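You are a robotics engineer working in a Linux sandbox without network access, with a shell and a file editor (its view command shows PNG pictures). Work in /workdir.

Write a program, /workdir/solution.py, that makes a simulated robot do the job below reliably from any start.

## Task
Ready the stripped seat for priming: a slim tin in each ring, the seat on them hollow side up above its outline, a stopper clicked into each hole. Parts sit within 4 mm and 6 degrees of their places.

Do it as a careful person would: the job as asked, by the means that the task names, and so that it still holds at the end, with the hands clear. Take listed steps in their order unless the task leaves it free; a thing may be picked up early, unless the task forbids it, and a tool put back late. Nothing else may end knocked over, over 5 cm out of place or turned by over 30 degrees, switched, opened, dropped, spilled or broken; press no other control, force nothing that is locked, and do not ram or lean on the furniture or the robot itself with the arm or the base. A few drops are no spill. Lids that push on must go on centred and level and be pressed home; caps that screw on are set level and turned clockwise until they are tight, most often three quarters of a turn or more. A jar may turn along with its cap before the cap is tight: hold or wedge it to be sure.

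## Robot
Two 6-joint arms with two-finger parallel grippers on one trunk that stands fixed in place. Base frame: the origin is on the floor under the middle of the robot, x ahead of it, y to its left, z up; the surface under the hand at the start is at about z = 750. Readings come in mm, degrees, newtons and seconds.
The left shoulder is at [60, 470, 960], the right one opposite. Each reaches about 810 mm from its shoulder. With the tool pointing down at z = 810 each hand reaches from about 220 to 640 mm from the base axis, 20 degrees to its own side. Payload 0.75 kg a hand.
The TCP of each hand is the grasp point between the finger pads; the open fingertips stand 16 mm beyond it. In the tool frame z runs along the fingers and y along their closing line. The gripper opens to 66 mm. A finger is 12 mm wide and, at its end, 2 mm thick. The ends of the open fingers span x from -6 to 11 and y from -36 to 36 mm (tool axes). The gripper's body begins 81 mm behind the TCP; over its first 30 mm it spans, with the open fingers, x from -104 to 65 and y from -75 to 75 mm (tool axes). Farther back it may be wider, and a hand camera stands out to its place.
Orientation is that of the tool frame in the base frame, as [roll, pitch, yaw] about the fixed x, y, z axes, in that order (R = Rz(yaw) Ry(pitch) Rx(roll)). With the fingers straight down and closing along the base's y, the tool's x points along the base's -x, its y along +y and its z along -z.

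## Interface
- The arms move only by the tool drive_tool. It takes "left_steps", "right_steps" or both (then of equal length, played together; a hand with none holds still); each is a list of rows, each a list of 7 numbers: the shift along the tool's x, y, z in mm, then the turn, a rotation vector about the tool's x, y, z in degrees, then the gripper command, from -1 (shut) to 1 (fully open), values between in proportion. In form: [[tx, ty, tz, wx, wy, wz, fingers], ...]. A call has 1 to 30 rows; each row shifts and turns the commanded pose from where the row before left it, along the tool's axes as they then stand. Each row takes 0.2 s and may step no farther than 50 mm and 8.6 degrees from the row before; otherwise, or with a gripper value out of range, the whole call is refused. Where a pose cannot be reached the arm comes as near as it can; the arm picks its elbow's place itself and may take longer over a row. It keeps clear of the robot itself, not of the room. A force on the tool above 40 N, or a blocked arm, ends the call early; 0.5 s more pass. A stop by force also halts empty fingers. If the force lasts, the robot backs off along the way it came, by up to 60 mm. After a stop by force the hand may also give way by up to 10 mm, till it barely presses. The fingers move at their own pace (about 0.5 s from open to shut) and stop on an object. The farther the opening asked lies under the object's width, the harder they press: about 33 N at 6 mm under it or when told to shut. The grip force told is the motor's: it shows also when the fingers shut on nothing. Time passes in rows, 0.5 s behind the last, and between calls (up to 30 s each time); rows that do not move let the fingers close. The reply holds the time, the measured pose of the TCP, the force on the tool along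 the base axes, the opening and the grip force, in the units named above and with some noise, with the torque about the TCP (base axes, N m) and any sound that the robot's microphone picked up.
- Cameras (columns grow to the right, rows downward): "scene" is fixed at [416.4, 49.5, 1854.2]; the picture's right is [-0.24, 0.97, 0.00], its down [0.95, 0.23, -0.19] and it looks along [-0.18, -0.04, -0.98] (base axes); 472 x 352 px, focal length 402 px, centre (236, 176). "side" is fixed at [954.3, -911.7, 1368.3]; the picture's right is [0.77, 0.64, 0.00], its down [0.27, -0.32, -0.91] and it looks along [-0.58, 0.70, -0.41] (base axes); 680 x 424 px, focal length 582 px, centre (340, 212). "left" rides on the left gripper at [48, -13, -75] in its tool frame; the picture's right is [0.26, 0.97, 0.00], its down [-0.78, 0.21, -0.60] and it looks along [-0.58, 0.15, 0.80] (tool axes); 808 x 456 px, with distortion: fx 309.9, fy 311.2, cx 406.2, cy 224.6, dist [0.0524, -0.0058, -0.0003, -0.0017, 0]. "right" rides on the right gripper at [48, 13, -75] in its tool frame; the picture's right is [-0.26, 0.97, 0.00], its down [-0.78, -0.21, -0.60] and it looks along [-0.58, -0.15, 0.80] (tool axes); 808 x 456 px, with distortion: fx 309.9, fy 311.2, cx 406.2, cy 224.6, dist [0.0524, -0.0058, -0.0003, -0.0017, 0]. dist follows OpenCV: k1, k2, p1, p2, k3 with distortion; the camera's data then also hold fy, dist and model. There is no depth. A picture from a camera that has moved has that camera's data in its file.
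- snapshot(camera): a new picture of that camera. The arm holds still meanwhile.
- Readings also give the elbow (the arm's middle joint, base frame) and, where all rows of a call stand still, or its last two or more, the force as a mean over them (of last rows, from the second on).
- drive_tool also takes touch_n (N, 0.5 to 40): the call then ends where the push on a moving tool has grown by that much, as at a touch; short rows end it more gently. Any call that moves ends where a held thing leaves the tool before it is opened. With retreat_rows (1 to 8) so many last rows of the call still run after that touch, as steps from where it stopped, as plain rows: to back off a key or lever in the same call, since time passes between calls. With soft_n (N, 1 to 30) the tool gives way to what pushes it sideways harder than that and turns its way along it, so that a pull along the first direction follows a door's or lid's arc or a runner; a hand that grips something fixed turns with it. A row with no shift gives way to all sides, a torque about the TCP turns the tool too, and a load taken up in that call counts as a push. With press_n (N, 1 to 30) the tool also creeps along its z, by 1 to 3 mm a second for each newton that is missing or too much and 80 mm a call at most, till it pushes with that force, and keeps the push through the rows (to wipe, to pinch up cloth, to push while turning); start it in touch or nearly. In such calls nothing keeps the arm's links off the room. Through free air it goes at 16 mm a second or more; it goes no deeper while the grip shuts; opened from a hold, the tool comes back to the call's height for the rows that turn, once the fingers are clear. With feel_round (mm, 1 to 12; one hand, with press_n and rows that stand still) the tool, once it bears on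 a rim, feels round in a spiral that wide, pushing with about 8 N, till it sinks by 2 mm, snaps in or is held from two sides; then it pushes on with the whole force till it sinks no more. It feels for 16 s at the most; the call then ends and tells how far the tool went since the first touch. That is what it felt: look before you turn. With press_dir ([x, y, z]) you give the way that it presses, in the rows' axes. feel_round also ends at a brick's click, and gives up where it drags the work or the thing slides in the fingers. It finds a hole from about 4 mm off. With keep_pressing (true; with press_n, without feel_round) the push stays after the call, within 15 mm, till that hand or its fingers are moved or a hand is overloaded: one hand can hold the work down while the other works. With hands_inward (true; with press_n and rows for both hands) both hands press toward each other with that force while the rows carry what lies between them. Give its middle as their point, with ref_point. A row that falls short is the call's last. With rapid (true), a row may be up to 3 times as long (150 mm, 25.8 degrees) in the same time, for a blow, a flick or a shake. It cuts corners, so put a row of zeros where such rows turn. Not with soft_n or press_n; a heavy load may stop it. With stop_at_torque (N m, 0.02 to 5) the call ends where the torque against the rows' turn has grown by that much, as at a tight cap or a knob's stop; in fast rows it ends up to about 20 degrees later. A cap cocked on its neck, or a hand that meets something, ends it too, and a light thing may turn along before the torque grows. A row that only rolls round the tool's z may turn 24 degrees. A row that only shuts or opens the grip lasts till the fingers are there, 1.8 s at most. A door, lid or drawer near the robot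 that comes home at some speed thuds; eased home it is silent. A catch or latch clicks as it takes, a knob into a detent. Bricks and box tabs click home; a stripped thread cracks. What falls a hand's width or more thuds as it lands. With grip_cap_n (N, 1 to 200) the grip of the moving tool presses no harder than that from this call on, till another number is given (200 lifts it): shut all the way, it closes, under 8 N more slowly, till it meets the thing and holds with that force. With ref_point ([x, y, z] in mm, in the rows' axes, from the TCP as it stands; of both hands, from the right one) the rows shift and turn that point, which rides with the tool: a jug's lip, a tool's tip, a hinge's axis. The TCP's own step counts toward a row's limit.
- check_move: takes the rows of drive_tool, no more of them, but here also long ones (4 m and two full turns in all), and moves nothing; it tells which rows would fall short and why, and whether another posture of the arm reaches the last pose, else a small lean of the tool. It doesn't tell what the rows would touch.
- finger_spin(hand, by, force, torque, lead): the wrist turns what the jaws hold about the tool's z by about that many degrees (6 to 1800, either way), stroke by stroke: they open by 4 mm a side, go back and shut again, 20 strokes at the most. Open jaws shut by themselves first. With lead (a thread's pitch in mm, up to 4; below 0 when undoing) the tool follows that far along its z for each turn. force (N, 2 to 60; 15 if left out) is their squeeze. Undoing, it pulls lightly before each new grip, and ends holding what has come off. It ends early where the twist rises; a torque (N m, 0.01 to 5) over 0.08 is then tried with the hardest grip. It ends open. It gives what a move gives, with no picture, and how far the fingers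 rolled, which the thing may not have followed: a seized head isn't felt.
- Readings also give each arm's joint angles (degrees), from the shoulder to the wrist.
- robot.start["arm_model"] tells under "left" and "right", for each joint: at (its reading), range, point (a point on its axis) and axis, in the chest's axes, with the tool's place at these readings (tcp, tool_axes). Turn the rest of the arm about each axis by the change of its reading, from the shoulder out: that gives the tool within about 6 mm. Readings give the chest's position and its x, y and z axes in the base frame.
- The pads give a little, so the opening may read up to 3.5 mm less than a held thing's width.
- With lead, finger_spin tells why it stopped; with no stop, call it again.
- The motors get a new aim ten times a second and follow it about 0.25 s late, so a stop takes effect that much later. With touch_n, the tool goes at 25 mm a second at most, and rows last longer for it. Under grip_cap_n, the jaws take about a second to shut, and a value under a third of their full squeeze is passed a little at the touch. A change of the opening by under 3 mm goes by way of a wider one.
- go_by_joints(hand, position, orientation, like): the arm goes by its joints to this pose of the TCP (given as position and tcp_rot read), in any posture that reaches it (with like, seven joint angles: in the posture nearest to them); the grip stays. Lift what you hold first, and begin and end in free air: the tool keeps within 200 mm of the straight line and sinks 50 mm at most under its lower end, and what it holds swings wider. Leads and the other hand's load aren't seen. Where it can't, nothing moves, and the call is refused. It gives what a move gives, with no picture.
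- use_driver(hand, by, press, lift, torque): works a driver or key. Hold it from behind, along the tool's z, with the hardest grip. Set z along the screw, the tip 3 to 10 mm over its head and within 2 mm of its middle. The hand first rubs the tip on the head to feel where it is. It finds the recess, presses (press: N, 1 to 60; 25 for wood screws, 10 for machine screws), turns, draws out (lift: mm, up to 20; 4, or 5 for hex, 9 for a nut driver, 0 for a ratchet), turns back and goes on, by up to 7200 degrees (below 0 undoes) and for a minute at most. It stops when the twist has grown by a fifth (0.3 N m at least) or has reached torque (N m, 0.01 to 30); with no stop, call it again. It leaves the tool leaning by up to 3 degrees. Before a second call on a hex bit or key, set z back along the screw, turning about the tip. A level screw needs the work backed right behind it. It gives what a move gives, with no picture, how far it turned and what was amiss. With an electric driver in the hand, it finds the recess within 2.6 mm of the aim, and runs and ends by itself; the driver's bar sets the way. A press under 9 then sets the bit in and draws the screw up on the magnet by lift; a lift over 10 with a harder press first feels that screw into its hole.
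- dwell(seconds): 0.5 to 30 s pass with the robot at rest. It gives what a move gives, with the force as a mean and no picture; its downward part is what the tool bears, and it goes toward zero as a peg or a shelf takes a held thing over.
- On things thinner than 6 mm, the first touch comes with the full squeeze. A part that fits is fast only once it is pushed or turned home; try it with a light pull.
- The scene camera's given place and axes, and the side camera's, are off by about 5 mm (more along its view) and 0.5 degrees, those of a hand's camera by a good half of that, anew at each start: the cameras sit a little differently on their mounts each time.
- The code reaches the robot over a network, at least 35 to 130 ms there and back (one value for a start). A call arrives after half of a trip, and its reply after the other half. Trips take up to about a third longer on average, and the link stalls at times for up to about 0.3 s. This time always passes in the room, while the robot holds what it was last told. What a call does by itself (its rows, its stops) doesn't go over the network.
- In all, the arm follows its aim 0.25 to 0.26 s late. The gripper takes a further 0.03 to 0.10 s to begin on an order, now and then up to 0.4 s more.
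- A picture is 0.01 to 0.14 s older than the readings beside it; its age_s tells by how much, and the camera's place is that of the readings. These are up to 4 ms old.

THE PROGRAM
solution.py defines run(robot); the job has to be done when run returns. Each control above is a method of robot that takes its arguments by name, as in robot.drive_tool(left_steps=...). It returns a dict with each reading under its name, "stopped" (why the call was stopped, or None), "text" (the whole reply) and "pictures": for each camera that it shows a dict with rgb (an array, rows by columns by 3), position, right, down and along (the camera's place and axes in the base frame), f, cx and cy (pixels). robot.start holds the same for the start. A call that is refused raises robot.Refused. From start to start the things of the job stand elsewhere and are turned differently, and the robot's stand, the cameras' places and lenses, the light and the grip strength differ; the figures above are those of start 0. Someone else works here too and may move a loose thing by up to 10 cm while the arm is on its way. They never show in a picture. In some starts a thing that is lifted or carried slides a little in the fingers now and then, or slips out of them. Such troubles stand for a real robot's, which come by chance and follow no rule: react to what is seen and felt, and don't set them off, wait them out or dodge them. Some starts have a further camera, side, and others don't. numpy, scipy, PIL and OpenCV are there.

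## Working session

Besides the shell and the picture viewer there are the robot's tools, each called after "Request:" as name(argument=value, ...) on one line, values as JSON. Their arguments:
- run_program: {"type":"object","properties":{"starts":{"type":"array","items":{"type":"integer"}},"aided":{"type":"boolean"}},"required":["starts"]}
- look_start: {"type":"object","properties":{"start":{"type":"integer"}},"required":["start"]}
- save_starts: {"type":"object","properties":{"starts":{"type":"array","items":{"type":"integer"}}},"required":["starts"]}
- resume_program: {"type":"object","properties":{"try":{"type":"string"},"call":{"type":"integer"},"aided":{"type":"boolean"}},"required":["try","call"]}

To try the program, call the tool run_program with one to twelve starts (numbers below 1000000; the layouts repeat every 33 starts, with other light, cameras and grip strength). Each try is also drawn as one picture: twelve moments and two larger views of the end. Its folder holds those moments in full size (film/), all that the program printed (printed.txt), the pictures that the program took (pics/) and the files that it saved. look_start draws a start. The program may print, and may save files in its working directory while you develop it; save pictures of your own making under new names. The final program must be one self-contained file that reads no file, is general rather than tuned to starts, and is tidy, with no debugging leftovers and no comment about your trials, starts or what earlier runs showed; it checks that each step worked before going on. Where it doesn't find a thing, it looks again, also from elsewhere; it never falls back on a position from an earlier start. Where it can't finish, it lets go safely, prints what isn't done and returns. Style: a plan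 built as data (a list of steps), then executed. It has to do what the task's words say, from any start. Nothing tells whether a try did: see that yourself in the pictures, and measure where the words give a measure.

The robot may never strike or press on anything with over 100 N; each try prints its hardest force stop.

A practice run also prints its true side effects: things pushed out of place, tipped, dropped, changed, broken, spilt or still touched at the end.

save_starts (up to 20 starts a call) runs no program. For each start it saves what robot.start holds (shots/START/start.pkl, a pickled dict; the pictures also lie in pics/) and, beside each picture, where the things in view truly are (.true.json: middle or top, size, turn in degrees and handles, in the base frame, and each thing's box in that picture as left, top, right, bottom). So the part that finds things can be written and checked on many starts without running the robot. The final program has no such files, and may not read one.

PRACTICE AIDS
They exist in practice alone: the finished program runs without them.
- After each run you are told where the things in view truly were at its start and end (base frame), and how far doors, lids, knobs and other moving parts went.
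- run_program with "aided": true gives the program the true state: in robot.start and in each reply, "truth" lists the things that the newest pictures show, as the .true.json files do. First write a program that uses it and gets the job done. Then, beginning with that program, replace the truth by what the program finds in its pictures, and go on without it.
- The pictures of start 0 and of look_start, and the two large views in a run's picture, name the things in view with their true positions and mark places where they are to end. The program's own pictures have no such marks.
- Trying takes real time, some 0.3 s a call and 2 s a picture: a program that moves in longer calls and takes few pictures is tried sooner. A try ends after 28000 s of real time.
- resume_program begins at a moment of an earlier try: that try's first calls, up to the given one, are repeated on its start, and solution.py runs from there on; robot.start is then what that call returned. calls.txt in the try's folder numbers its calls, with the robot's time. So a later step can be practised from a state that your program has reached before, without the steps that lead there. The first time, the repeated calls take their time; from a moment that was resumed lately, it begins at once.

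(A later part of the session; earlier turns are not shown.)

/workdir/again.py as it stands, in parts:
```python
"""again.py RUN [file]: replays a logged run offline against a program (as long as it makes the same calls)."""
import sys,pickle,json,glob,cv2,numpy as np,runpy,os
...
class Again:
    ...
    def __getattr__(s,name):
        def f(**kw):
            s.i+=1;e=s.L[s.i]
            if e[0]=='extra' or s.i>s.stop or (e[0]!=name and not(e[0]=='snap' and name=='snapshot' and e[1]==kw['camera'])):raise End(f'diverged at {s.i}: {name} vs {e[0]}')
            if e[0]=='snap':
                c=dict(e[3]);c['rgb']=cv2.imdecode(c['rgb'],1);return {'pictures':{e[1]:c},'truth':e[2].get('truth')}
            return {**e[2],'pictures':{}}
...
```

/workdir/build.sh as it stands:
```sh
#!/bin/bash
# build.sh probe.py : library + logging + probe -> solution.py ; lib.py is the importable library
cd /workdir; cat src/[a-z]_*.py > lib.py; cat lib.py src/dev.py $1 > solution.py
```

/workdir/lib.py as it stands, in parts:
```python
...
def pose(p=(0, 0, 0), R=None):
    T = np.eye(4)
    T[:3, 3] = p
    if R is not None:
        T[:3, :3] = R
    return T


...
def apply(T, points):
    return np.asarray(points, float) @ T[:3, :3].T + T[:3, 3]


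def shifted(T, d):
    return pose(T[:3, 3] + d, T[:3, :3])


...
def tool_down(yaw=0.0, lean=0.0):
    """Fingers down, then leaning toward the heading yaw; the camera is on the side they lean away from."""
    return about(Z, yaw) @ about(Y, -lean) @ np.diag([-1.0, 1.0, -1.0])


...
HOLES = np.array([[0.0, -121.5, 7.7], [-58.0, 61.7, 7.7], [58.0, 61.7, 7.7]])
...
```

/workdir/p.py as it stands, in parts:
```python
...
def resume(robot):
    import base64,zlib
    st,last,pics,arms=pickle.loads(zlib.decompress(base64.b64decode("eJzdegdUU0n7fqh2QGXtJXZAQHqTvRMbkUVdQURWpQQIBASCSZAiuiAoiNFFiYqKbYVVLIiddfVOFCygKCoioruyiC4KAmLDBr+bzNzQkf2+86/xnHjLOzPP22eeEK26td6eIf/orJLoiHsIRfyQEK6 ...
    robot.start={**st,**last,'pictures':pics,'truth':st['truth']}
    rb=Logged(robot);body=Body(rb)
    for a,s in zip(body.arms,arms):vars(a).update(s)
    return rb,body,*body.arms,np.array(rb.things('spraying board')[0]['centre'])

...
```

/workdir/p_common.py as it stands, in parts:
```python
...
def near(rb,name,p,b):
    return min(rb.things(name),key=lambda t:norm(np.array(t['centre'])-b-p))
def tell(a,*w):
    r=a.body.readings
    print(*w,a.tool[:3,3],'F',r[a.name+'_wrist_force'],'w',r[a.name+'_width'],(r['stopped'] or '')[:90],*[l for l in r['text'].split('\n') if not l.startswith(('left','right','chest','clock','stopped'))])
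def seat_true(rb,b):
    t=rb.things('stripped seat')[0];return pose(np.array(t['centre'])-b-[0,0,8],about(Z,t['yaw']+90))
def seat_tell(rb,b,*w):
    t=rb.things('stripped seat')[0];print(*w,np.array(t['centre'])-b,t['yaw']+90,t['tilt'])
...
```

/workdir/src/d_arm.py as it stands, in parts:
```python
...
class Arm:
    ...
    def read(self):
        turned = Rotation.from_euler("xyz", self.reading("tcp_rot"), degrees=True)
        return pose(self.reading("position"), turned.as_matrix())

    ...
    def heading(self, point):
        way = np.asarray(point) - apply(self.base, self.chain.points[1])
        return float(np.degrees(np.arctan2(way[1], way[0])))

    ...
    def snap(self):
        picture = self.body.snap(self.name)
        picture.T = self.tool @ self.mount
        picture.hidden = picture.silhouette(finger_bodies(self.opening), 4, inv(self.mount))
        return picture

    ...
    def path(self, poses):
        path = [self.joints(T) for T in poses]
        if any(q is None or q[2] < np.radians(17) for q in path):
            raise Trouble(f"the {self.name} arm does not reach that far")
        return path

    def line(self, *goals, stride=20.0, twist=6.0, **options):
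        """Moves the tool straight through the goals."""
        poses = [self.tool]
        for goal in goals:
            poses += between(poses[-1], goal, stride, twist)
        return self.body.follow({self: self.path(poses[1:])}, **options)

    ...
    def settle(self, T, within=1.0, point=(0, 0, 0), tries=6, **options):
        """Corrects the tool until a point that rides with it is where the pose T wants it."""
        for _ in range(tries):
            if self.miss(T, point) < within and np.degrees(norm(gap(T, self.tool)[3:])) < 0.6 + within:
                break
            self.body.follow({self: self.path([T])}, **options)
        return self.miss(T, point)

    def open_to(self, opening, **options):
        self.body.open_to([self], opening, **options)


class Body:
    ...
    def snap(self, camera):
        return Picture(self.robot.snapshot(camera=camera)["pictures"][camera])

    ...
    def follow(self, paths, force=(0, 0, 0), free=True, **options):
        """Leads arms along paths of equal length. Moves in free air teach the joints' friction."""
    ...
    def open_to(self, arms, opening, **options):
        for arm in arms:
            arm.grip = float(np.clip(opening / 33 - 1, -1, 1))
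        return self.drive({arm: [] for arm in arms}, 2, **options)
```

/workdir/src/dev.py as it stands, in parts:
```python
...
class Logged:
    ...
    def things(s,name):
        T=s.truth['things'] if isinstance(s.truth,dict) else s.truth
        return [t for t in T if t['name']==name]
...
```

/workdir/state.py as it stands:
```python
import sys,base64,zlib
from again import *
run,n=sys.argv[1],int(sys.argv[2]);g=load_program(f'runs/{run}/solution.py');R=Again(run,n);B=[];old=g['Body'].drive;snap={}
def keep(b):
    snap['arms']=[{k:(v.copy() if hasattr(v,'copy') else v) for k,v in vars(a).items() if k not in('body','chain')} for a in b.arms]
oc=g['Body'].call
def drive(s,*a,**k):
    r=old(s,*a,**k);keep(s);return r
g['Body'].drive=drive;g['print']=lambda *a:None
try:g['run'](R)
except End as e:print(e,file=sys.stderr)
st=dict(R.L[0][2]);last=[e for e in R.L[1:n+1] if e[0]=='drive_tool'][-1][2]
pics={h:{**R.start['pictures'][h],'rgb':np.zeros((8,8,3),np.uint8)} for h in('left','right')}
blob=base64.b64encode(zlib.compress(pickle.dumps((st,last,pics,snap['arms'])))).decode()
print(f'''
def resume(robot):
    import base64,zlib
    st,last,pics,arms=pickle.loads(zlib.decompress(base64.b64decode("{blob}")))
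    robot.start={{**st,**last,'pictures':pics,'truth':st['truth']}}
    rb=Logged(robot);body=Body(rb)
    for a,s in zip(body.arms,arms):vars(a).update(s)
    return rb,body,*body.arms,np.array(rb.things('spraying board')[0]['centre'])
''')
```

View /workdir/v/a.png

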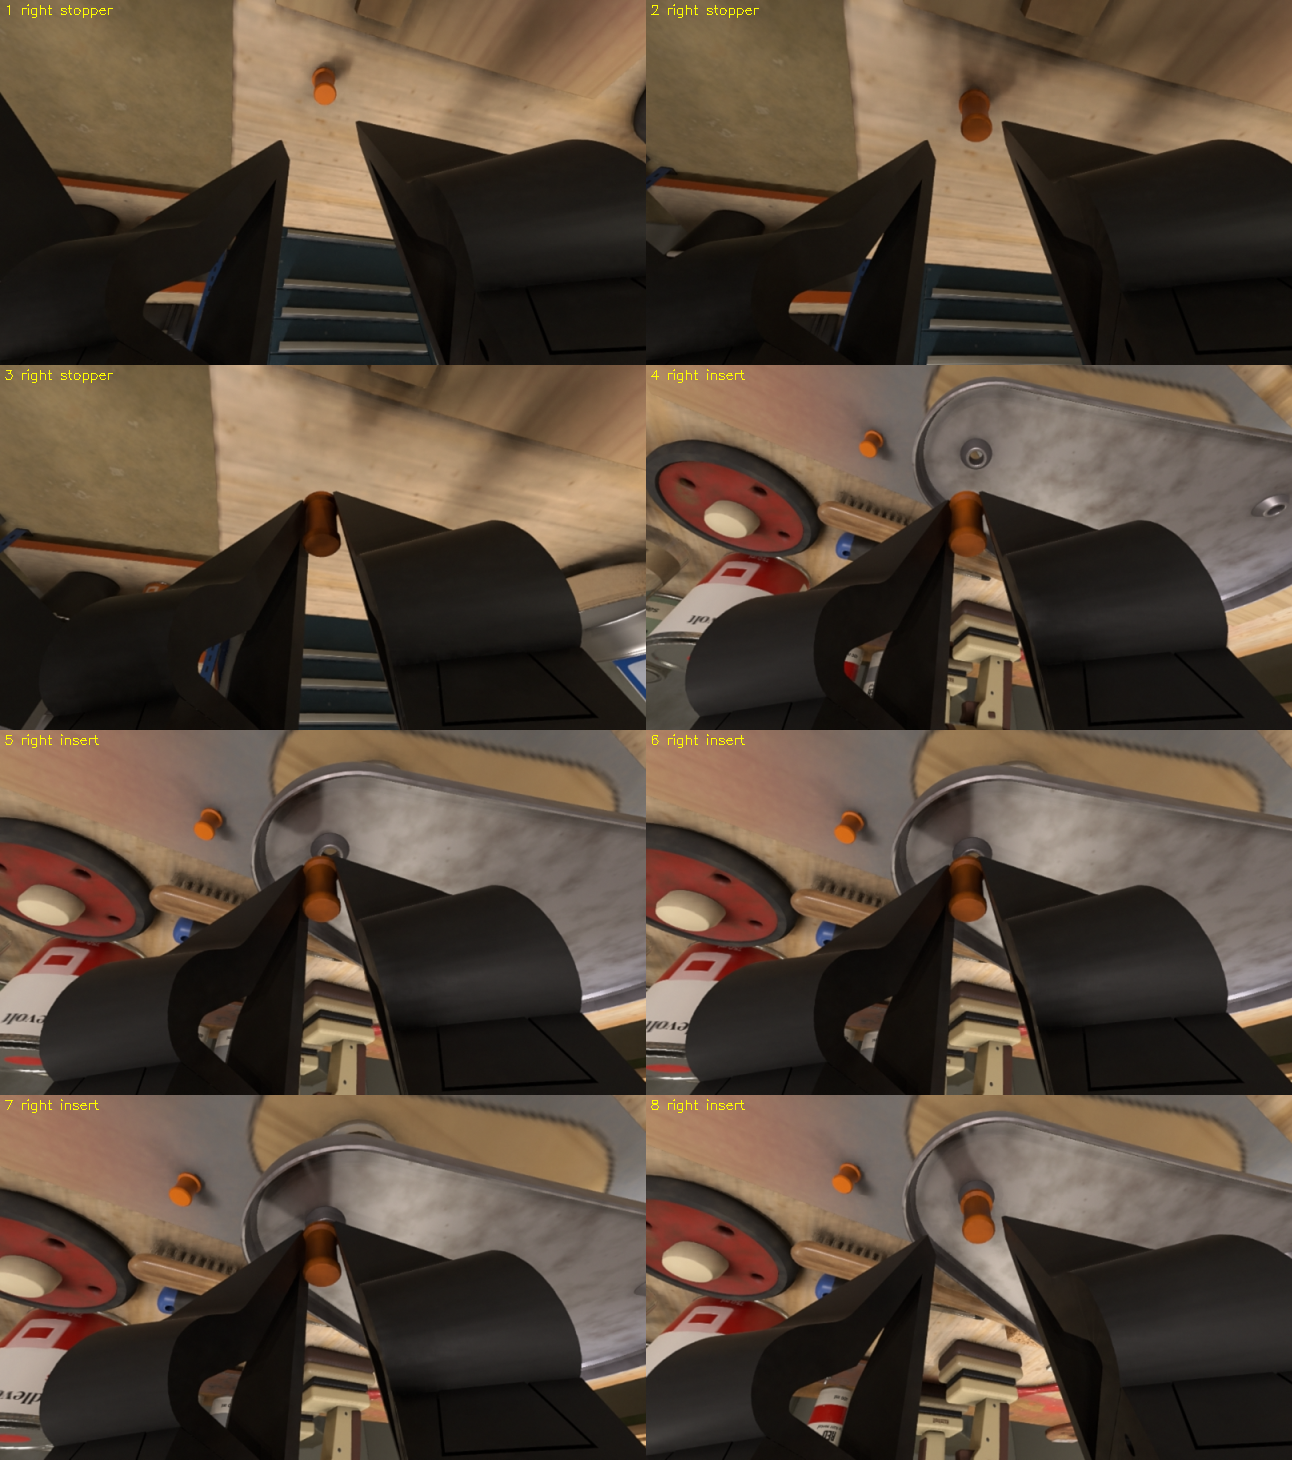

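```bash
cd /workdir && tail -2 runs/015_start3/calls.txt; sed -i 's/^def keep(b):/def keep(b):\n    snap["b"]=b/' state.py && python - <<'E'
s=open('again.py').read()
s=s.replace("            s.i+=1;e=s.L[s.i]","            s.i+=1;e=s.L[s.i]")
open('again.py','w').write(s)
E
python state.py 015_start3 39 > st15.py
cat > p8.py <<'E'
def main(robot):
    rb,body,L,R,b=resume(robot);a=R
    a.snap();hole=apply(seat_true(rb,b),HOLES[0]);t=near(rb,'masking stopper',hole,b);top=np.array(t['centre'])-b+13*Z+[-1,3,-3.3]
    def st(*w,snap=True):
        if snap:a.snap()
        t=near(rb,'masking stopper',hole,b);tell(a,*w,'mean',body.readings.get('right_mean force'),'true',np.array(t['centre'])-b-13*Z-hole,t['tilt'],'seat tilt',rb.things('stripped seat')[0]['tilt'])
    R0=tool_down(a.heading(top),0);P=pose(top-R0@[3.5,0,15.6],R0)
    a.line(shifted(P,25*Z));a.open_to(0);a.line(shifted(P,6*Z),stride=5);a.settle(shifted(P,5*Z),1);st('above')
    a.line(shifted(P,-1*Z),stride=2,free=False,rest=3);st('touch')
    for f in(3,6,9,12,16,20,25,30):
        body.follow({a:a.path([shifted(P,-1*Z)]*2)},force=-f*Z,free=False,rest=3);st('push',f,snap=f%2==0)
    body.follow({a:[a.q]*3},free=False);a.line(shifted(a.tool,25*Z));st('let go');seat_tell(rb,b,'seat')
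E
cat p_common.py st15.py p8.py > p.py; ./build.sh p.py; python -c "import solution"
```

```text
143 199.8 s drive_tool
144 199.9 s snapshot
```

Request:
resume_program(try="015_start3", call=144, aided=true)

```text
start 3: the program ran to its end; ended at 225 s after 29 calls; force stops 0; side effects: none; picture: runs/016_start3/film.png
truly, at the start (base frame, mm): stripped seat middle [422.0, 327.0, 767.0], turned -90.0 degrees; slim tin middle [468.0, -134.0, 805.0], turned -117.0 degrees; slim tin middle [416.0, -329.0, 805.0], turned -136.0 degrees; masking stopper middle [347.0, -382.0, 763.0], turned 57.0 degrees; masking stopper middle [304.0, -64.0, 763.0], turned -131.0 degrees; masking stopper middle [483.0, -197.0, 772.0], turned 118.0 degrees; spraying board middle [422.0, 70.0, 759.0], turned -90.0 degrees; wire brush middle [572.0, -95.0, 770.0], turned -90.0 degrees; sanding block middle [595.0, 100.0, 765.0], turned -86.0 degrees; cordless drill gear slider middle [730.0, 42.0, 988.0], slid to 0.0 (shut 0.0, open 14.0); cordless drill wire brush middle [730.0, -113.0, 952.0], turned to 0.0 degrees (shut 0.0, open 360.0); cotton rag middle [626.0, 267.0, 756.0], its own corners [[670.0, 307.0, 753.0], [721.0, 207.0, 753.0], [568.0, 169.0, 753.0], [535.0, 333.0, 753.0]], 94% lying open
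truly, at the end (base frame, mm): stripped seat middle [423.0, -2.0, 859.0], turned -95.0 degrees; slim tin middle [423.0, 44.0, 805.0], turned -125.0 degrees; slim tin middle [423.0, -93.0, 805.0], turned -138.0 degrees; masking stopper middle [413.0, -123.0, 867.0], turned 160.0 degrees; masking stopper middle [483.0, -197.0, 772.0], turned 118.0 degrees; wire brush middle [572.0, -95.0, 770.0], turned -90.0 degrees; spraying board middle [422.0, 70.0, 759.0], turned -90.0 degrees; flat screwdriver middle [625.0, -100.0, 765.0], turned 92.0 degrees; hub cap middle [625.0, -300.0, 782.0], turned -70.0 degrees; tricycle wheel middle [625.0, -300.0, 765.0], turned -70.0 degrees; cordless drill wire brush middle [730.0, -113.0, 952.0], turned to 0.0 degrees (shut 0.0, open 360.0); sanding block middle [595.0, 100.0, 765.0], turned -86.0 degrees; cordless drill trigger middle [730.0, 27.0, 904.0], slid to -0.0 (shut 0.0, open 9.0); cordless drill middle [730.0, 32.0, 896.0], turned -90.0 degrees; cordless drill reversing slider middle [733.0, 51.0, 908.0], slid to 0.0 (shut 0.0, open 6.0); cordless drill gear slider middle [730.0, 42.0, 988.0], slid to 0.0 (shut 0.0, open 14.0)
truly, parts that move: cordless drill gear slider slides from 0 (shut) to 14 (open) mm: 0 at the start, 0 to 0 on the way, 0 at the end; cordless drill wire brush turns from 0 (shut) to 360 (open) degrees: 0 at the start, 0 to 0 on the way, 0 at the end; cordless drill trigger slides from 0 (shut) to 9 (open) mm: -0 at the start, -0 to -0 on the way, -0 at the end; cordless drill reversing slider slides from 0 (shut) to 6 (open) mm: 0 at the start, 0 to 0 on the way, 0 at the end
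above mean [-6.81, -7.01, -1.45] true [-4.52 -0.8  -4.7 ] 0 seat tilt 0 [  -6.37 -192.67  135.91] F [5.6, 5.5, 0.1] w 0.2 
touch mean [0.29, -1.85, 21.66] true [-3.52 -0.8  -4.7 ] 0 seat tilt 0 [  -6.07 -193.19  134.3 ] F [0.3, -2.4, 21.8] w 0.2 
push 3 mean [-8.73, -11.21, 13.8] true [-1.52  1.2  -4.7 ] 0 seat tilt 0 [  -4.46 -191.4   134.68] F [-8.0, -10.4, 13.1] w 0.2 
push 6 mean [-0.17, -2.05, 22.64] true [-1.52  1.2  -4.7 ] 0 seat tilt 0 [  -4.46 -191.31  134.48] F [0.5, -1.5, 21.9] w 0.2 
push 9 mean [1.21, -1.29, 25.53] true [-1.52  1.2  -4.7 ] 0 seat tilt 0 [  -4.46 -191.11  134.38] F [1.4, -1.1, 26.1] w 0.2 
push 12 mean [-0.41, -3.12, 27.62] true [-1.52  2.2  -4.7 ] 0 seat tilt 0 [  -4.06 -191.02  134.37] F [-0.5, -3.0, 26.9] w 0.2 
push 16 mean [3.59, 1.53, 31.56] true [-1.52  2.2  -4.7 ] 0 seat tilt 0 [  -4.15 -191.02  134.28] F [4.1, 2.3, 32.3] w 0.2 
push 20 mean [-0.63, -2.5, 31.6] true [-1.52  2.2  -4.7 ] 0 seat tilt 0 [  -4.05 -190.82  134.28] F [-0.3, -3.2, 31.0] w 0.2 
push 25 mean [1.3, -1.3, 36.09] true [-1.52  2.2  -4.7 ] 1 seat tilt 0 [  -4.25 -190.82  134.18] F [0.0, -3.0, 34.5] w 0.2 
push 30 mean [1.94, -1.0, 38.78] true [-2.52  2.2  -4.7 ] 1 seat tilt 1 [  -4.35 -190.72  134.08] F [2.1, -1.2, 38.9] w 0.2 
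let go mean [1.94, -1.0, 38.78] true [-2.52  2.2  -4.7 ] 0 seat tilt 0 [  -7.22 -190.35  152.41] F [-0.5, -1.3, -3.6] w 0.2 
seat [  1. -72. 100.] -5.0 0
```

```bash
cd /workdir; ls; wc -l src/*.py p_common.py; cat build.sh
```

```text
again.py
ba_board.pkl
ba_board.py
ba_fing.pkl
ba_fing.py
ba_seat.py
ba_seat2.py
build.sh
fit0.py
hv.py
k1.py
k2.py
k3.py
k4.py
kin0.py
kin1.py
kin2.py
kin3.py
lib.py
lst.py
mont.py
p.py
p1.py
p2.py
p3.py
p4.py
p5.py
p6.py
p7.py
p8.py
p_common.py
pics
probe_head.py
rp.py
runs
sh.py
shots
solution.py
src
st14.py
st15.py
start0
state.py
t1.py
t2.py
t3.py
t4.py
t5.py
util.py
v
  102 src/a_geometry.py
  230 src/b_pictures.py
   71 src/c_models.py
  278 src/d_arm.py
   26 src/dev.py
  142 src/e_room.py
  181 src/g_plans.py
   97 p_common.py
 1127 total
#!/bin/bash
# build.sh probe.py : library + logging + probe -> solution.py ; lib.py is the importable library
cd /workdir; cat src/[a-z]_*.py > lib.py; cat lib.py src/dev.py $1 > solution.py
```

```bash
cd /workdir; cat src/a_geometry.py src/b_pictures.py src/c_models.py
```

```text
import cv2
import numpy as np
from scipy.spatial.distance import cdist
from scipy.spatial.transform import Rotation

# ---------------------------------------------------------------- geometry
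# Poses are 4 x 4 matrices in millimetres. Places are kept in the board's frame:
# origin in the middle of its top face, z up, y from the outline's nose to its rear.

X, Y, Z = np.eye(3)


class Trouble(Exception):
    """A step did not work out."""


def unit(v):
    v = np.asarray(v, float)
    return v / np.maximum(np.linalg.norm(v, axis=-1, keepdims=True), 1e-12)


def norm(v):
    return float(np.linalg.norm(v))


def cross(a, b):
    return np.array([a[1] * b[2] - a[2] * b[1], a[2] * b[0] - a[0] * b[2], a[0] * b[1] - a[1] * b[0]])


def turn(rotvec):
    return cv2.Rodrigues(np.asarray(rotvec, float))[0]


def about(axis, degrees):
    return turn(np.asarray(axis) * np.radians(degrees))


def rotvec(R):
    skew = np.array([R[2, 1] - R[1, 2], R[0, 2] - R[2, 0], R[1, 0] - R[0, 1]]) / 2
    sin, cos = norm(skew), (np.trace(R) - 1) / 2
    if cos < -0.9:
        return Rotation.from_matrix(R).as_rotvec()
    return skew * np.arctan2(sin, cos) / sin if sin > 1e-9 else skew


def angle(a, b):
    return float(np.degrees(np.arccos(np.clip(unit(a) @ unit(b), -1, 1))))


def pose(p=(0, 0, 0), R=None):
    T = np.eye(4)
    T[:3, 3] = p
    if R is not None:
        T[:3, :3] = R
    return T


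def inv(T):
    return pose(-T[:3, :3].T @ T[:3, 3], T[:3, :3].T)


def apply(T, points):
    return np.asarray(points, float) @ T[:3, :3].T + T[:3, 3]


def shifted(T, d):
    return pose(T[:3, 3] + d, T[:3, :3])


def nudged(T, d):
    """T shifted by d[:3] and turned about its own origin by d[3:] (radians), in the outer axes."""
    return pose(T[:3, 3] + d[:3], turn(d[3:6]) @ T[:3, :3])


def gap(A, B):
    """The nudge that takes B to A."""
    return np.concatenate([A[:3, 3] - B[:3, 3], rotvec(A[:3, :3] @ B[:3, :3].T)])


def between(A, B, stride=30.0, twist=7.0):
    """Poses on the straight way from A to B, without A, at most so many millimetres and degrees apart."""
    d = gap(B, A)
    count = int(max(1, np.ceil(norm(d[:3]) / stride), np.ceil(np.degrees(norm(d[3:])) / twist)))
    return [nudged(A, d * k / count) for k in range(1, count + 1)]


def along(p, axis):
    """A pose at p whose z is the given axis."""
    z = unit(axis)
    x = unit(cross(Y if abs(z[1]) < 0.9 else X, z))
    return pose(p, np.column_stack([x, cross(z, x), z]))


def spread(mm, degrees):
    """Covariance of a nudge."""
    return np.diag(np.r_[np.broadcast_to(mm, 3), np.radians(np.broadcast_to(degrees, 3))] ** 2)


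def tool_down(yaw=0.0, lean=0.0):
    """Fingers down, then leaning toward the heading yaw; the camera is on the side they lean away from."""
    return about(Z, yaw) @ about(Y, -lean) @ np.diag([-1.0, 1.0, -1.0])


# ---------------------------------------------------------------- pictures and edge fitting

class Picture:
    """One picture with its lens, its place (T) and channels that depend little on the light."""

    def __init__(self, data):
        self.f = np.array([data["f"], data.get("fy", data["f"])], float)
        self.centre = np.array([data["cx"], data["cy"]], float) - 0.5
        self.dist = np.array(data.get("dist", np.zeros(5)), float)
        u, _, vt = np.linalg.svd(np.array([data["right"], data["down"], data["along"]], float).T)
        self.T = pose(data["position"], u @ vt)
        self.rgb = np.asarray(data["rgb"])[..., :3]
        self.height, self.width = self.rgb.shape[:2]
        soft = cv2.GaussianBlur(self.rgb.astype(np.float32), (0, 0), 0.7) + 8
        self.channel = {"light": np.log(soft.mean(2)),
                        "warm": np.log(soft[..., 0] / soft[..., 2]),
                        "red": np.log(soft[..., 0] / soft[..., 1])}
        self.hidden = np.zeros((self.height, self.width), np.uint8)

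    def pixels(self, q):
        """Pixels of points given in the camera's own axes."""
        z = np.maximum(q[..., 2], 1e-3)
        x, y = q[..., 0] / z, q[..., 1] / z
        k1, k2, p1, p2, _ = self.dist
        r = np.minimum(x * x + y * y, 4.0)
        x, y = np.clip(x, -20, 20), np.clip(y, -20, 20)
        grow = 1 + k1 * r + k2 * r * r
        return np.stack([x * grow + 2 * p1 * x * y + p2 * (r + 2 * x * x),
                         y * grow + p1 * (r + 2 * y * y) + 2 * p2 * x * y], -1) * self.f + self.centre

    def project(self, points):
        return self.pixels(apply(inv(self.T), points))

    def ray(self, uv):
        lens = np.array([[self.f[0], 0, self.centre[0]], [0, self.f[1], self.centre[1]], [0, 0, 1]])
        q = cv2.undistortPoints(np.array([[uv]], float), lens, self.dist)[0, 0]
        return unit(self.T[:3, :3] @ np.r_[q, 1.0])

    def on_level(self, uv, z):
        ray = self.ray(uv)
        return self.T[:3, 3] + ray * (z - self.T[2, 3]) / min(ray[2], -1e-3)

    def sample(self, image, uv):
        flat = np.asarray(uv, np.float32).reshape(-1, 2)
        if len(flat) == 0:
            return np.zeros(np.shape(uv)[:-1], image.dtype)
        grid = np.resize(flat, (-(-len(flat) // 1024), 1024, 2))
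        got = cv2.remap(image, grid, None, cv2.INTER_LINEAR, borderMode=cv2.BORDER_REPLICATE)
        return got.ravel()[:len(flat)].reshape(np.shape(uv)[:-1])

    def shows(self, q, hidden=None):
        """Which points, in the camera's axes, are in the picture and not hidden."""
        uv = self.pixels(q)
        inside = (q[..., 2] > 10) & (uv > 3).all(-1) & (uv < [self.width - 4, self.height - 4]).all(-1)
        return inside & (self.sample(self.hidden if hidden is None else hidden, uv) == 0)

    def silhouette(self, bodies, margin=0, T=None):
        """Mask of the convex hulls of point sets, whose frame is T as seen from the camera."""
        T = inv(self.T) if T is None else T
        mask = np.zeros_like(self.hidden)
        for points in bodies:
            q = apply(T, points)
            if (q[:, 2] > 5).sum() < 3:
                continue
            q[:, 2] = np.maximum(q[:, 2], 5)
            hull = cv2.convexHull(np.clip(self.pixels(q), -4000, 4000).astype(np.float32))
            hull = np.rint(hull).astype(np.int32)
            cv2.fillConvexPoly(mask, hull, 255)
            if margin:
                cv2.polylines(mask, [hull], True, 255, 2 * margin)
        return mask


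# How each kind of edge shows: its channel, its form, and the contrast that counts as seen.
# A step rises toward the sample's "across" direction; a band is lower than both its sides.
KINDS = {"line": ("light", "band", 0.06), "steel": ("warm", "band", 0.15), "brighter": ("light", "step", 0.15),
         "warmer": ("warm", "step", 0.08), "redder": ("red", "step", 0.06), "any": (None, "change", 0.07)}


class Edges:
    """Samples on a thing's edges: place, direction along and across, kind and width."""

    def __init__(self, points, tangents, across, kind, width=0.0):
        self.points = np.asarray(points, float)
        count = len(self.points)
        self.tangents = unit(np.broadcast_to(tangents, (count, 3)))
        self.across = unit(np.broadcast_to(across, (count, 3)))
        self.kind = np.broadcast_to(kind, count)
        self.width = np.broadcast_to(width, count)

    def __getitem__(self, keep):
        return Edges(self.points[keep], self.tangents[keep], self.across[keep], self.kind[keep], self.width[keep])

    def __add__(self, other):
        return Edges(*(np.concatenate([getattr(self, name), getattr(other, name)])
                       for name in ("points", "tangents", "across", "kind", "width")))


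def circle(centre, radius, count, kind, width=0.0, outward=1):
    a = np.linspace(0, 2 * np.pi, count, endpoint=False)
    out = np.column_stack([np.cos(a), np.sin(a), 0 * a])
    return Edges(np.asarray(centre) + radius * out, np.cross(Z, out), outward * out, kind, width)


def segment(a, b, count, across, kind):
    return Edges(np.linspace(a, b, count), np.subtract(b, a), across, kind)


class Scan:
    """The contrast of a model's edges, scanned across each of them in one picture."""

    def __init__(self, picture, edges, seen_as, hidden, reach, step):
        q = apply(seen_as, edges.points)
        keep = picture.shows(q, hidden)
        edges, q, R = edges[keep], q[keep], seen_as[:3, :3]
        self.picture, self.points, self.kind = picture, edges.points, edges.kind
        self.uv = picture.pixels(q)
        tangent = unit(picture.pixels(q + 0.1 * edges.tangents @ R.T) - self.uv)
        normal = tangent[:, ::-1] * [-1, 1]
        scale = 10 * ((picture.pixels(q + 0.1 * edges.across @ R.T) - self.uv) * normal).sum(1)
        self.normal = normal * np.where(scale < 0, -1, 1)[:, None]
        self.offsets = np.arange(-reach, reach + 1e-6, step)
        self.contrast = np.zeros((len(q), len(self.offsets)), np.float32)
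        for kind in set(edges.kind):
            some = edges.kind == kind
            self.contrast[some] = self.profile(some, np.maximum(edges.width * abs(scale) / 2, 1.0)[some], *KINDS[kind])
        path = self.uv[:, None] + self.normal[:, None] * self.offsets[:, None]
        self.contrast[picture.sample(picture.hidden if hidden is None else hidden, path) > 0] = 0

    def profile(self, some, half, channel, form, least):
        def rise(name, at):
            path = self.uv[some][:, None] + self.normal[some][:, None] * (self.offsets + at[:, None])[..., None]
            image, normal = self.picture.channel[name], self.normal[some][:, None]
            return self.picture.sample(image, path + normal) - self.picture.sample(image, path - normal)

        if form == "band":
            into, out = -rise(channel, -half), rise(channel, half)
            return np.minimum(into + out, 6 * np.minimum(into, out)) / least
        if form == "step":
            return rise(channel, 0 * half) / least
        return np.sqrt(sum((gain * rise(name, 0 * half)) ** 2
                           for name, gain in (("light", 0.4), ("warm", 0.7), ("red", 1.3)))) / least

    def moves(self, seen_as):
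        """How far each sample lies along its scan line when the thing is seen so."""
        return ((self.picture.pixels(apply(seen_as, self.points)) - self.uv) * self.normal).sum(1)

    def peaks(self):
        """For each sample the offset of its best edge, nearer ones preferred, and whether there is one."""
        c, t = self.contrast, self.offsets
        top = (c[:, 1:-1] >= c[:, :-2]) & (c[:, 1:-1] >= c[:, 2:]) & (c[:, 1:-1] > 1)
        i = np.argmax(top * np.sqrt(np.maximum(c[:, 1:-1], 0)) / (1 + (t[1:-1] / t[-1]) ** 2), 1) + 1
        rows = np.arange(len(c))
        before, at, after = c[rows, i - 1], c[rows, i], c[rows, i + 1]
        fine = np.clip(0.5 * (before - after) / np.minimum(before - 2 * at + after, -1e-6), -1, 1)
        return t[i] + fine * (t[1] - t[0]), top.any(1)


class Fit:
    """Fits unknowns x, with mean 0 and covariance prior, so that models lie on their edges.

    Each term is (picture, model, seen_as, hidden): seen_as(x) is the model's pose in the camera's
    axes, model(eye) gives the edges that show from a point in the model's frame, and hidden is
    a mask of what is covered, or None for the picture's own.
    """

    def __init__(self, terms, prior, noise=1.0):
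        self.terms, self.prior, self.noise = terms, prior, noise
        self.x, self.cov = np.zeros(len(prior)), prior
        self.found, self.share = np.zeros(len(terms), int), np.zeros(len(terms))
        scans = self.scan(1, 1)
        if sum(len(s.points) for s in scans) < 6:
            return
        slope = self.slopes(scans)
        reach = min(3 * np.percentile(np.sqrt(((slope @ prior) * slope).sum(1)), 80), 70)
        scale = 1.0
        while reach > 5:
            self.search(np.ceil(reach), scale)
            reach, scale = reach / 3, scale / 3
        for reach in (5, 3.5, 2.5, 2.5):
            self.refine(reach)

    def scan(self, reach, step):
        views = [seen_as(self.x) for _, _, seen_as, _ in self.terms]
        return [Scan(picture, model(inv(view)[:3, 3]), view, hidden, reach, step)
                for (picture, model, _, hidden), view in zip(self.terms, views)]

    def moves(self, scans, x):
        return np.concatenate([s.moves(term[2](x)) for s, term in zip(scans, self.terms)])

    def slopes(self, scans):
        steps = 0.01 * np.sqrt(np.diag(self.prior))
        return np.column_stack([self.moves(scans, self.x + d) / h for d, h in zip(np.diag(steps), steps)])

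    def search(self, reach, scale):
        """Random search, narrowing down, for the unknowns that put most samples on edges."""
        scans = self.scan(reach, 1.0)
        contrast = np.vstack([s.contrast for s in scans])
        if len(contrast) < 6:
            return
        merit = cv2.GaussianBlur(np.clip(contrast / 3, 0, 1), (9, 1), float(np.clip(reach / 20, 0.7, 2.0)))
        merit = np.pad(merit - merit.mean(1, keepdims=True), ((0, 0), (1, 1)))
        root = np.linalg.cholesky(self.prior)
        slope, here = self.slopes(scans) @ root, np.linalg.solve(root, self.x)
        rng = np.random.default_rng(0)
        tries = np.vstack([0 * here, scale * rng.normal(size=(4000, len(here)))])
        for round_ in range(7):
            at = np.clip(np.rint(tries @ slope.T + reach + 1).astype(int), 0, merit.shape[1] - 1)
            score = merit[np.arange(len(merit)), at].sum(1) - 0.5 * ((tries + here) ** 2).sum(1)
            best = tries[np.argsort(-score)[:40]]
            jitter = rng.normal(size=(1000, len(here))) * scale * 0.3 * 0.7 ** round_
            tries = np.vstack([best, np.repeat(best, 25, 0) + jitter])
        self.x = self.x + root @ best[0]

    def refine(self, reach):
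        scans = self.scan(reach, 0.5)
        if sum(len(s.points) for s in scans) < 6:
            return
        wanted, seen = (np.concatenate(part) for part in zip(*(s.peaks() for s in scans)))
        slope, stiff, d = self.slopes(scans), np.linalg.inv(self.prior), 0 * self.x
        for _ in range(5):
            weight = seen / (1 + ((wanted - slope @ d) / (reach / 4)) ** 2) / self.noise ** 2
            self.cov = np.linalg.inv(slope.T @ (slope * weight[:, None]) + stiff)
            d = self.cov @ (slope.T @ (weight * wanted) - stiff @ self.x)
        self.x = self.x + d
        good = np.split(seen & (abs(wanted - slope @ d) < 1.2), np.cumsum([len(s.points) for s in scans])[:-1])
        self.found = np.array([g.sum() for g in good])
        self.share = np.array([g.sum() / max(len(g), 1) for g in good])


# ---------------------------------------------------------------- the things' shapes

def saddle(grow, z, count):
    """Points, tangents and outward normals of the seat's contour, grown by so many millimetres."""
    (rear_y, rear_r), (nose_y, nose_r) = SADDLE
    rear_r, nose_r = rear_r + grow, nose_r + grow
    slant = np.arcsin((rear_r - nose_r) / (rear_y - nose_y))
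    ends = np.cumsum([rear_r * (np.pi / 2 + slant), (rear_y - nose_y) * np.cos(slant), nose_r * (np.pi / 2 - slant)])
    s = (np.arange(count) + 0.5) / count * 2 * ends[2] - ends[2]
    a = np.interp(abs(s), [0, *ends], [0, np.pi / 2 + slant, np.pi / 2 + slant, np.pi]) * np.sign(s)
    out = np.column_stack([np.sin(a), np.cos(a), 0 * a])
    radius = np.interp(abs(s), ends[:2], [rear_r, nose_r])
    points = out * radius[:, None] + np.outer(np.interp(abs(s), ends[:2], [rear_y, nose_y]), Y) + z * Z
    return points, np.cross(Z, out), out


def drum(radius, z0, z1, count=16):
    return np.vstack([circle([0, 0, z], radius, count, "any").points for z in (z0, z1)])


def box(low, high):
    return np.array([[x, y, z] for x in (low[0], high[0]) for y in (low[1], high[1]) for z in (low[2], high[2])], float)


SADDLE = ((59.8, 94.2), (-113.6, 40.4))     # the two circles that the seat's contour wraps: y, radius
OUTLINE = np.array([0.0, -83.0, 0.0])
RINGS = np.array([[0.0, -161.0, 0.0], [0.0, -25.0, 0.0]])
RING_RADIUS, RING_HEIGHT = 31.5, 8.0
RACK = np.array([[-58.3, y, 10.0] for y in (-389.3, -341.3, -293.3)])
BOARD_HALF, BENCH = np.array([109.0, 418.0]), -9.0
RACK_HALF = np.array([13.0, 72.0])
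TIN_RADIUS, TIN_HEIGHT = 28.0, 92.0
STOPPER_RADIUS, STOPPER_HEIGHT = 7.0, 26.0
SEAT_HEIGHT, SEAT_WALL, SEAT_FLOOR = 16.0, 4.0, 3.8
SEAT_WEIGHT_AT = np.array([0.0, 12.0, 0.0])
HOLES = np.array([[0.0, -121.5, 7.7], [-58.0, 61.7, 7.7], [58.0, 61.7, 7.7]])


def board_edges():
    points, tangents, out = saddle(0.0, 0.0, 200)
    edges = Edges(points + OUTLINE, tangents, out, "line", 2.0)
    for ring in RINGS:
        edges += circle(ring + RING_HEIGHT * Z, RING_RADIUS, 48, "steel", 4.0)
    for hole in RACK:
        edges += circle(hole, 4.2, 8, "brighter")
    for side in (-1, 1):
        edges += segment([side * BOARD_HALF[0], -240, 0], [side * BOARD_HALF[0], 40, 0], 30, side * X, "warmer")
    return edges


BOARD = board_edges()


def finger_edges(opening):
    """The straight edges in the open fingers' silhouettes, in the tool's frame."""
    lines = [([9.1, 3.9, 11.5], [16.9, 19.6, -26.0], 14, [1, 1, 1]),
             ([6.0, 0.0, 15.2], [0.0, 0.0, 15.25], 6, [0, -1, 0.3]),
             ([-1.95, 0.13, 13.16], [-20.07, 5.12, -37.25], 20, [-0.3, -1, 0])]
    parts = [segment((a + opening / 2 * Y) * flip, (b + opening / 2 * Y) * flip, count, across * flip, "brighter")
             for flip in np.array([[1, 1, 1], [1, -1, 1]]) for a, b, count, across in lines]
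    return sum(parts[1:], parts[0])


def finger_bodies(opening):
    """Convex pieces of the fingers, in the tool's frame."""
    blade = [[8.2, 0, 15.5], [8.2, 2, 15.5], [-1, 0, 15.5], [-1, 2, 15.5], [22, 30, -50], [22, 0, -50],
             [-29, 0, -62], [-29, 30, -62], [20, 0, -68], [20, 30, -68]]
    knuckle = [[17 + 11 * np.cos(a), y, -49 + 11 * np.sin(a)] for a in np.linspace(-1.5, 2, 8) for y in (0, 25)]
    return [(np.array(part) + opening / 2 * Y) * [1, side, 1] for part in (blade, knuckle) for side in (1, -1)]
```

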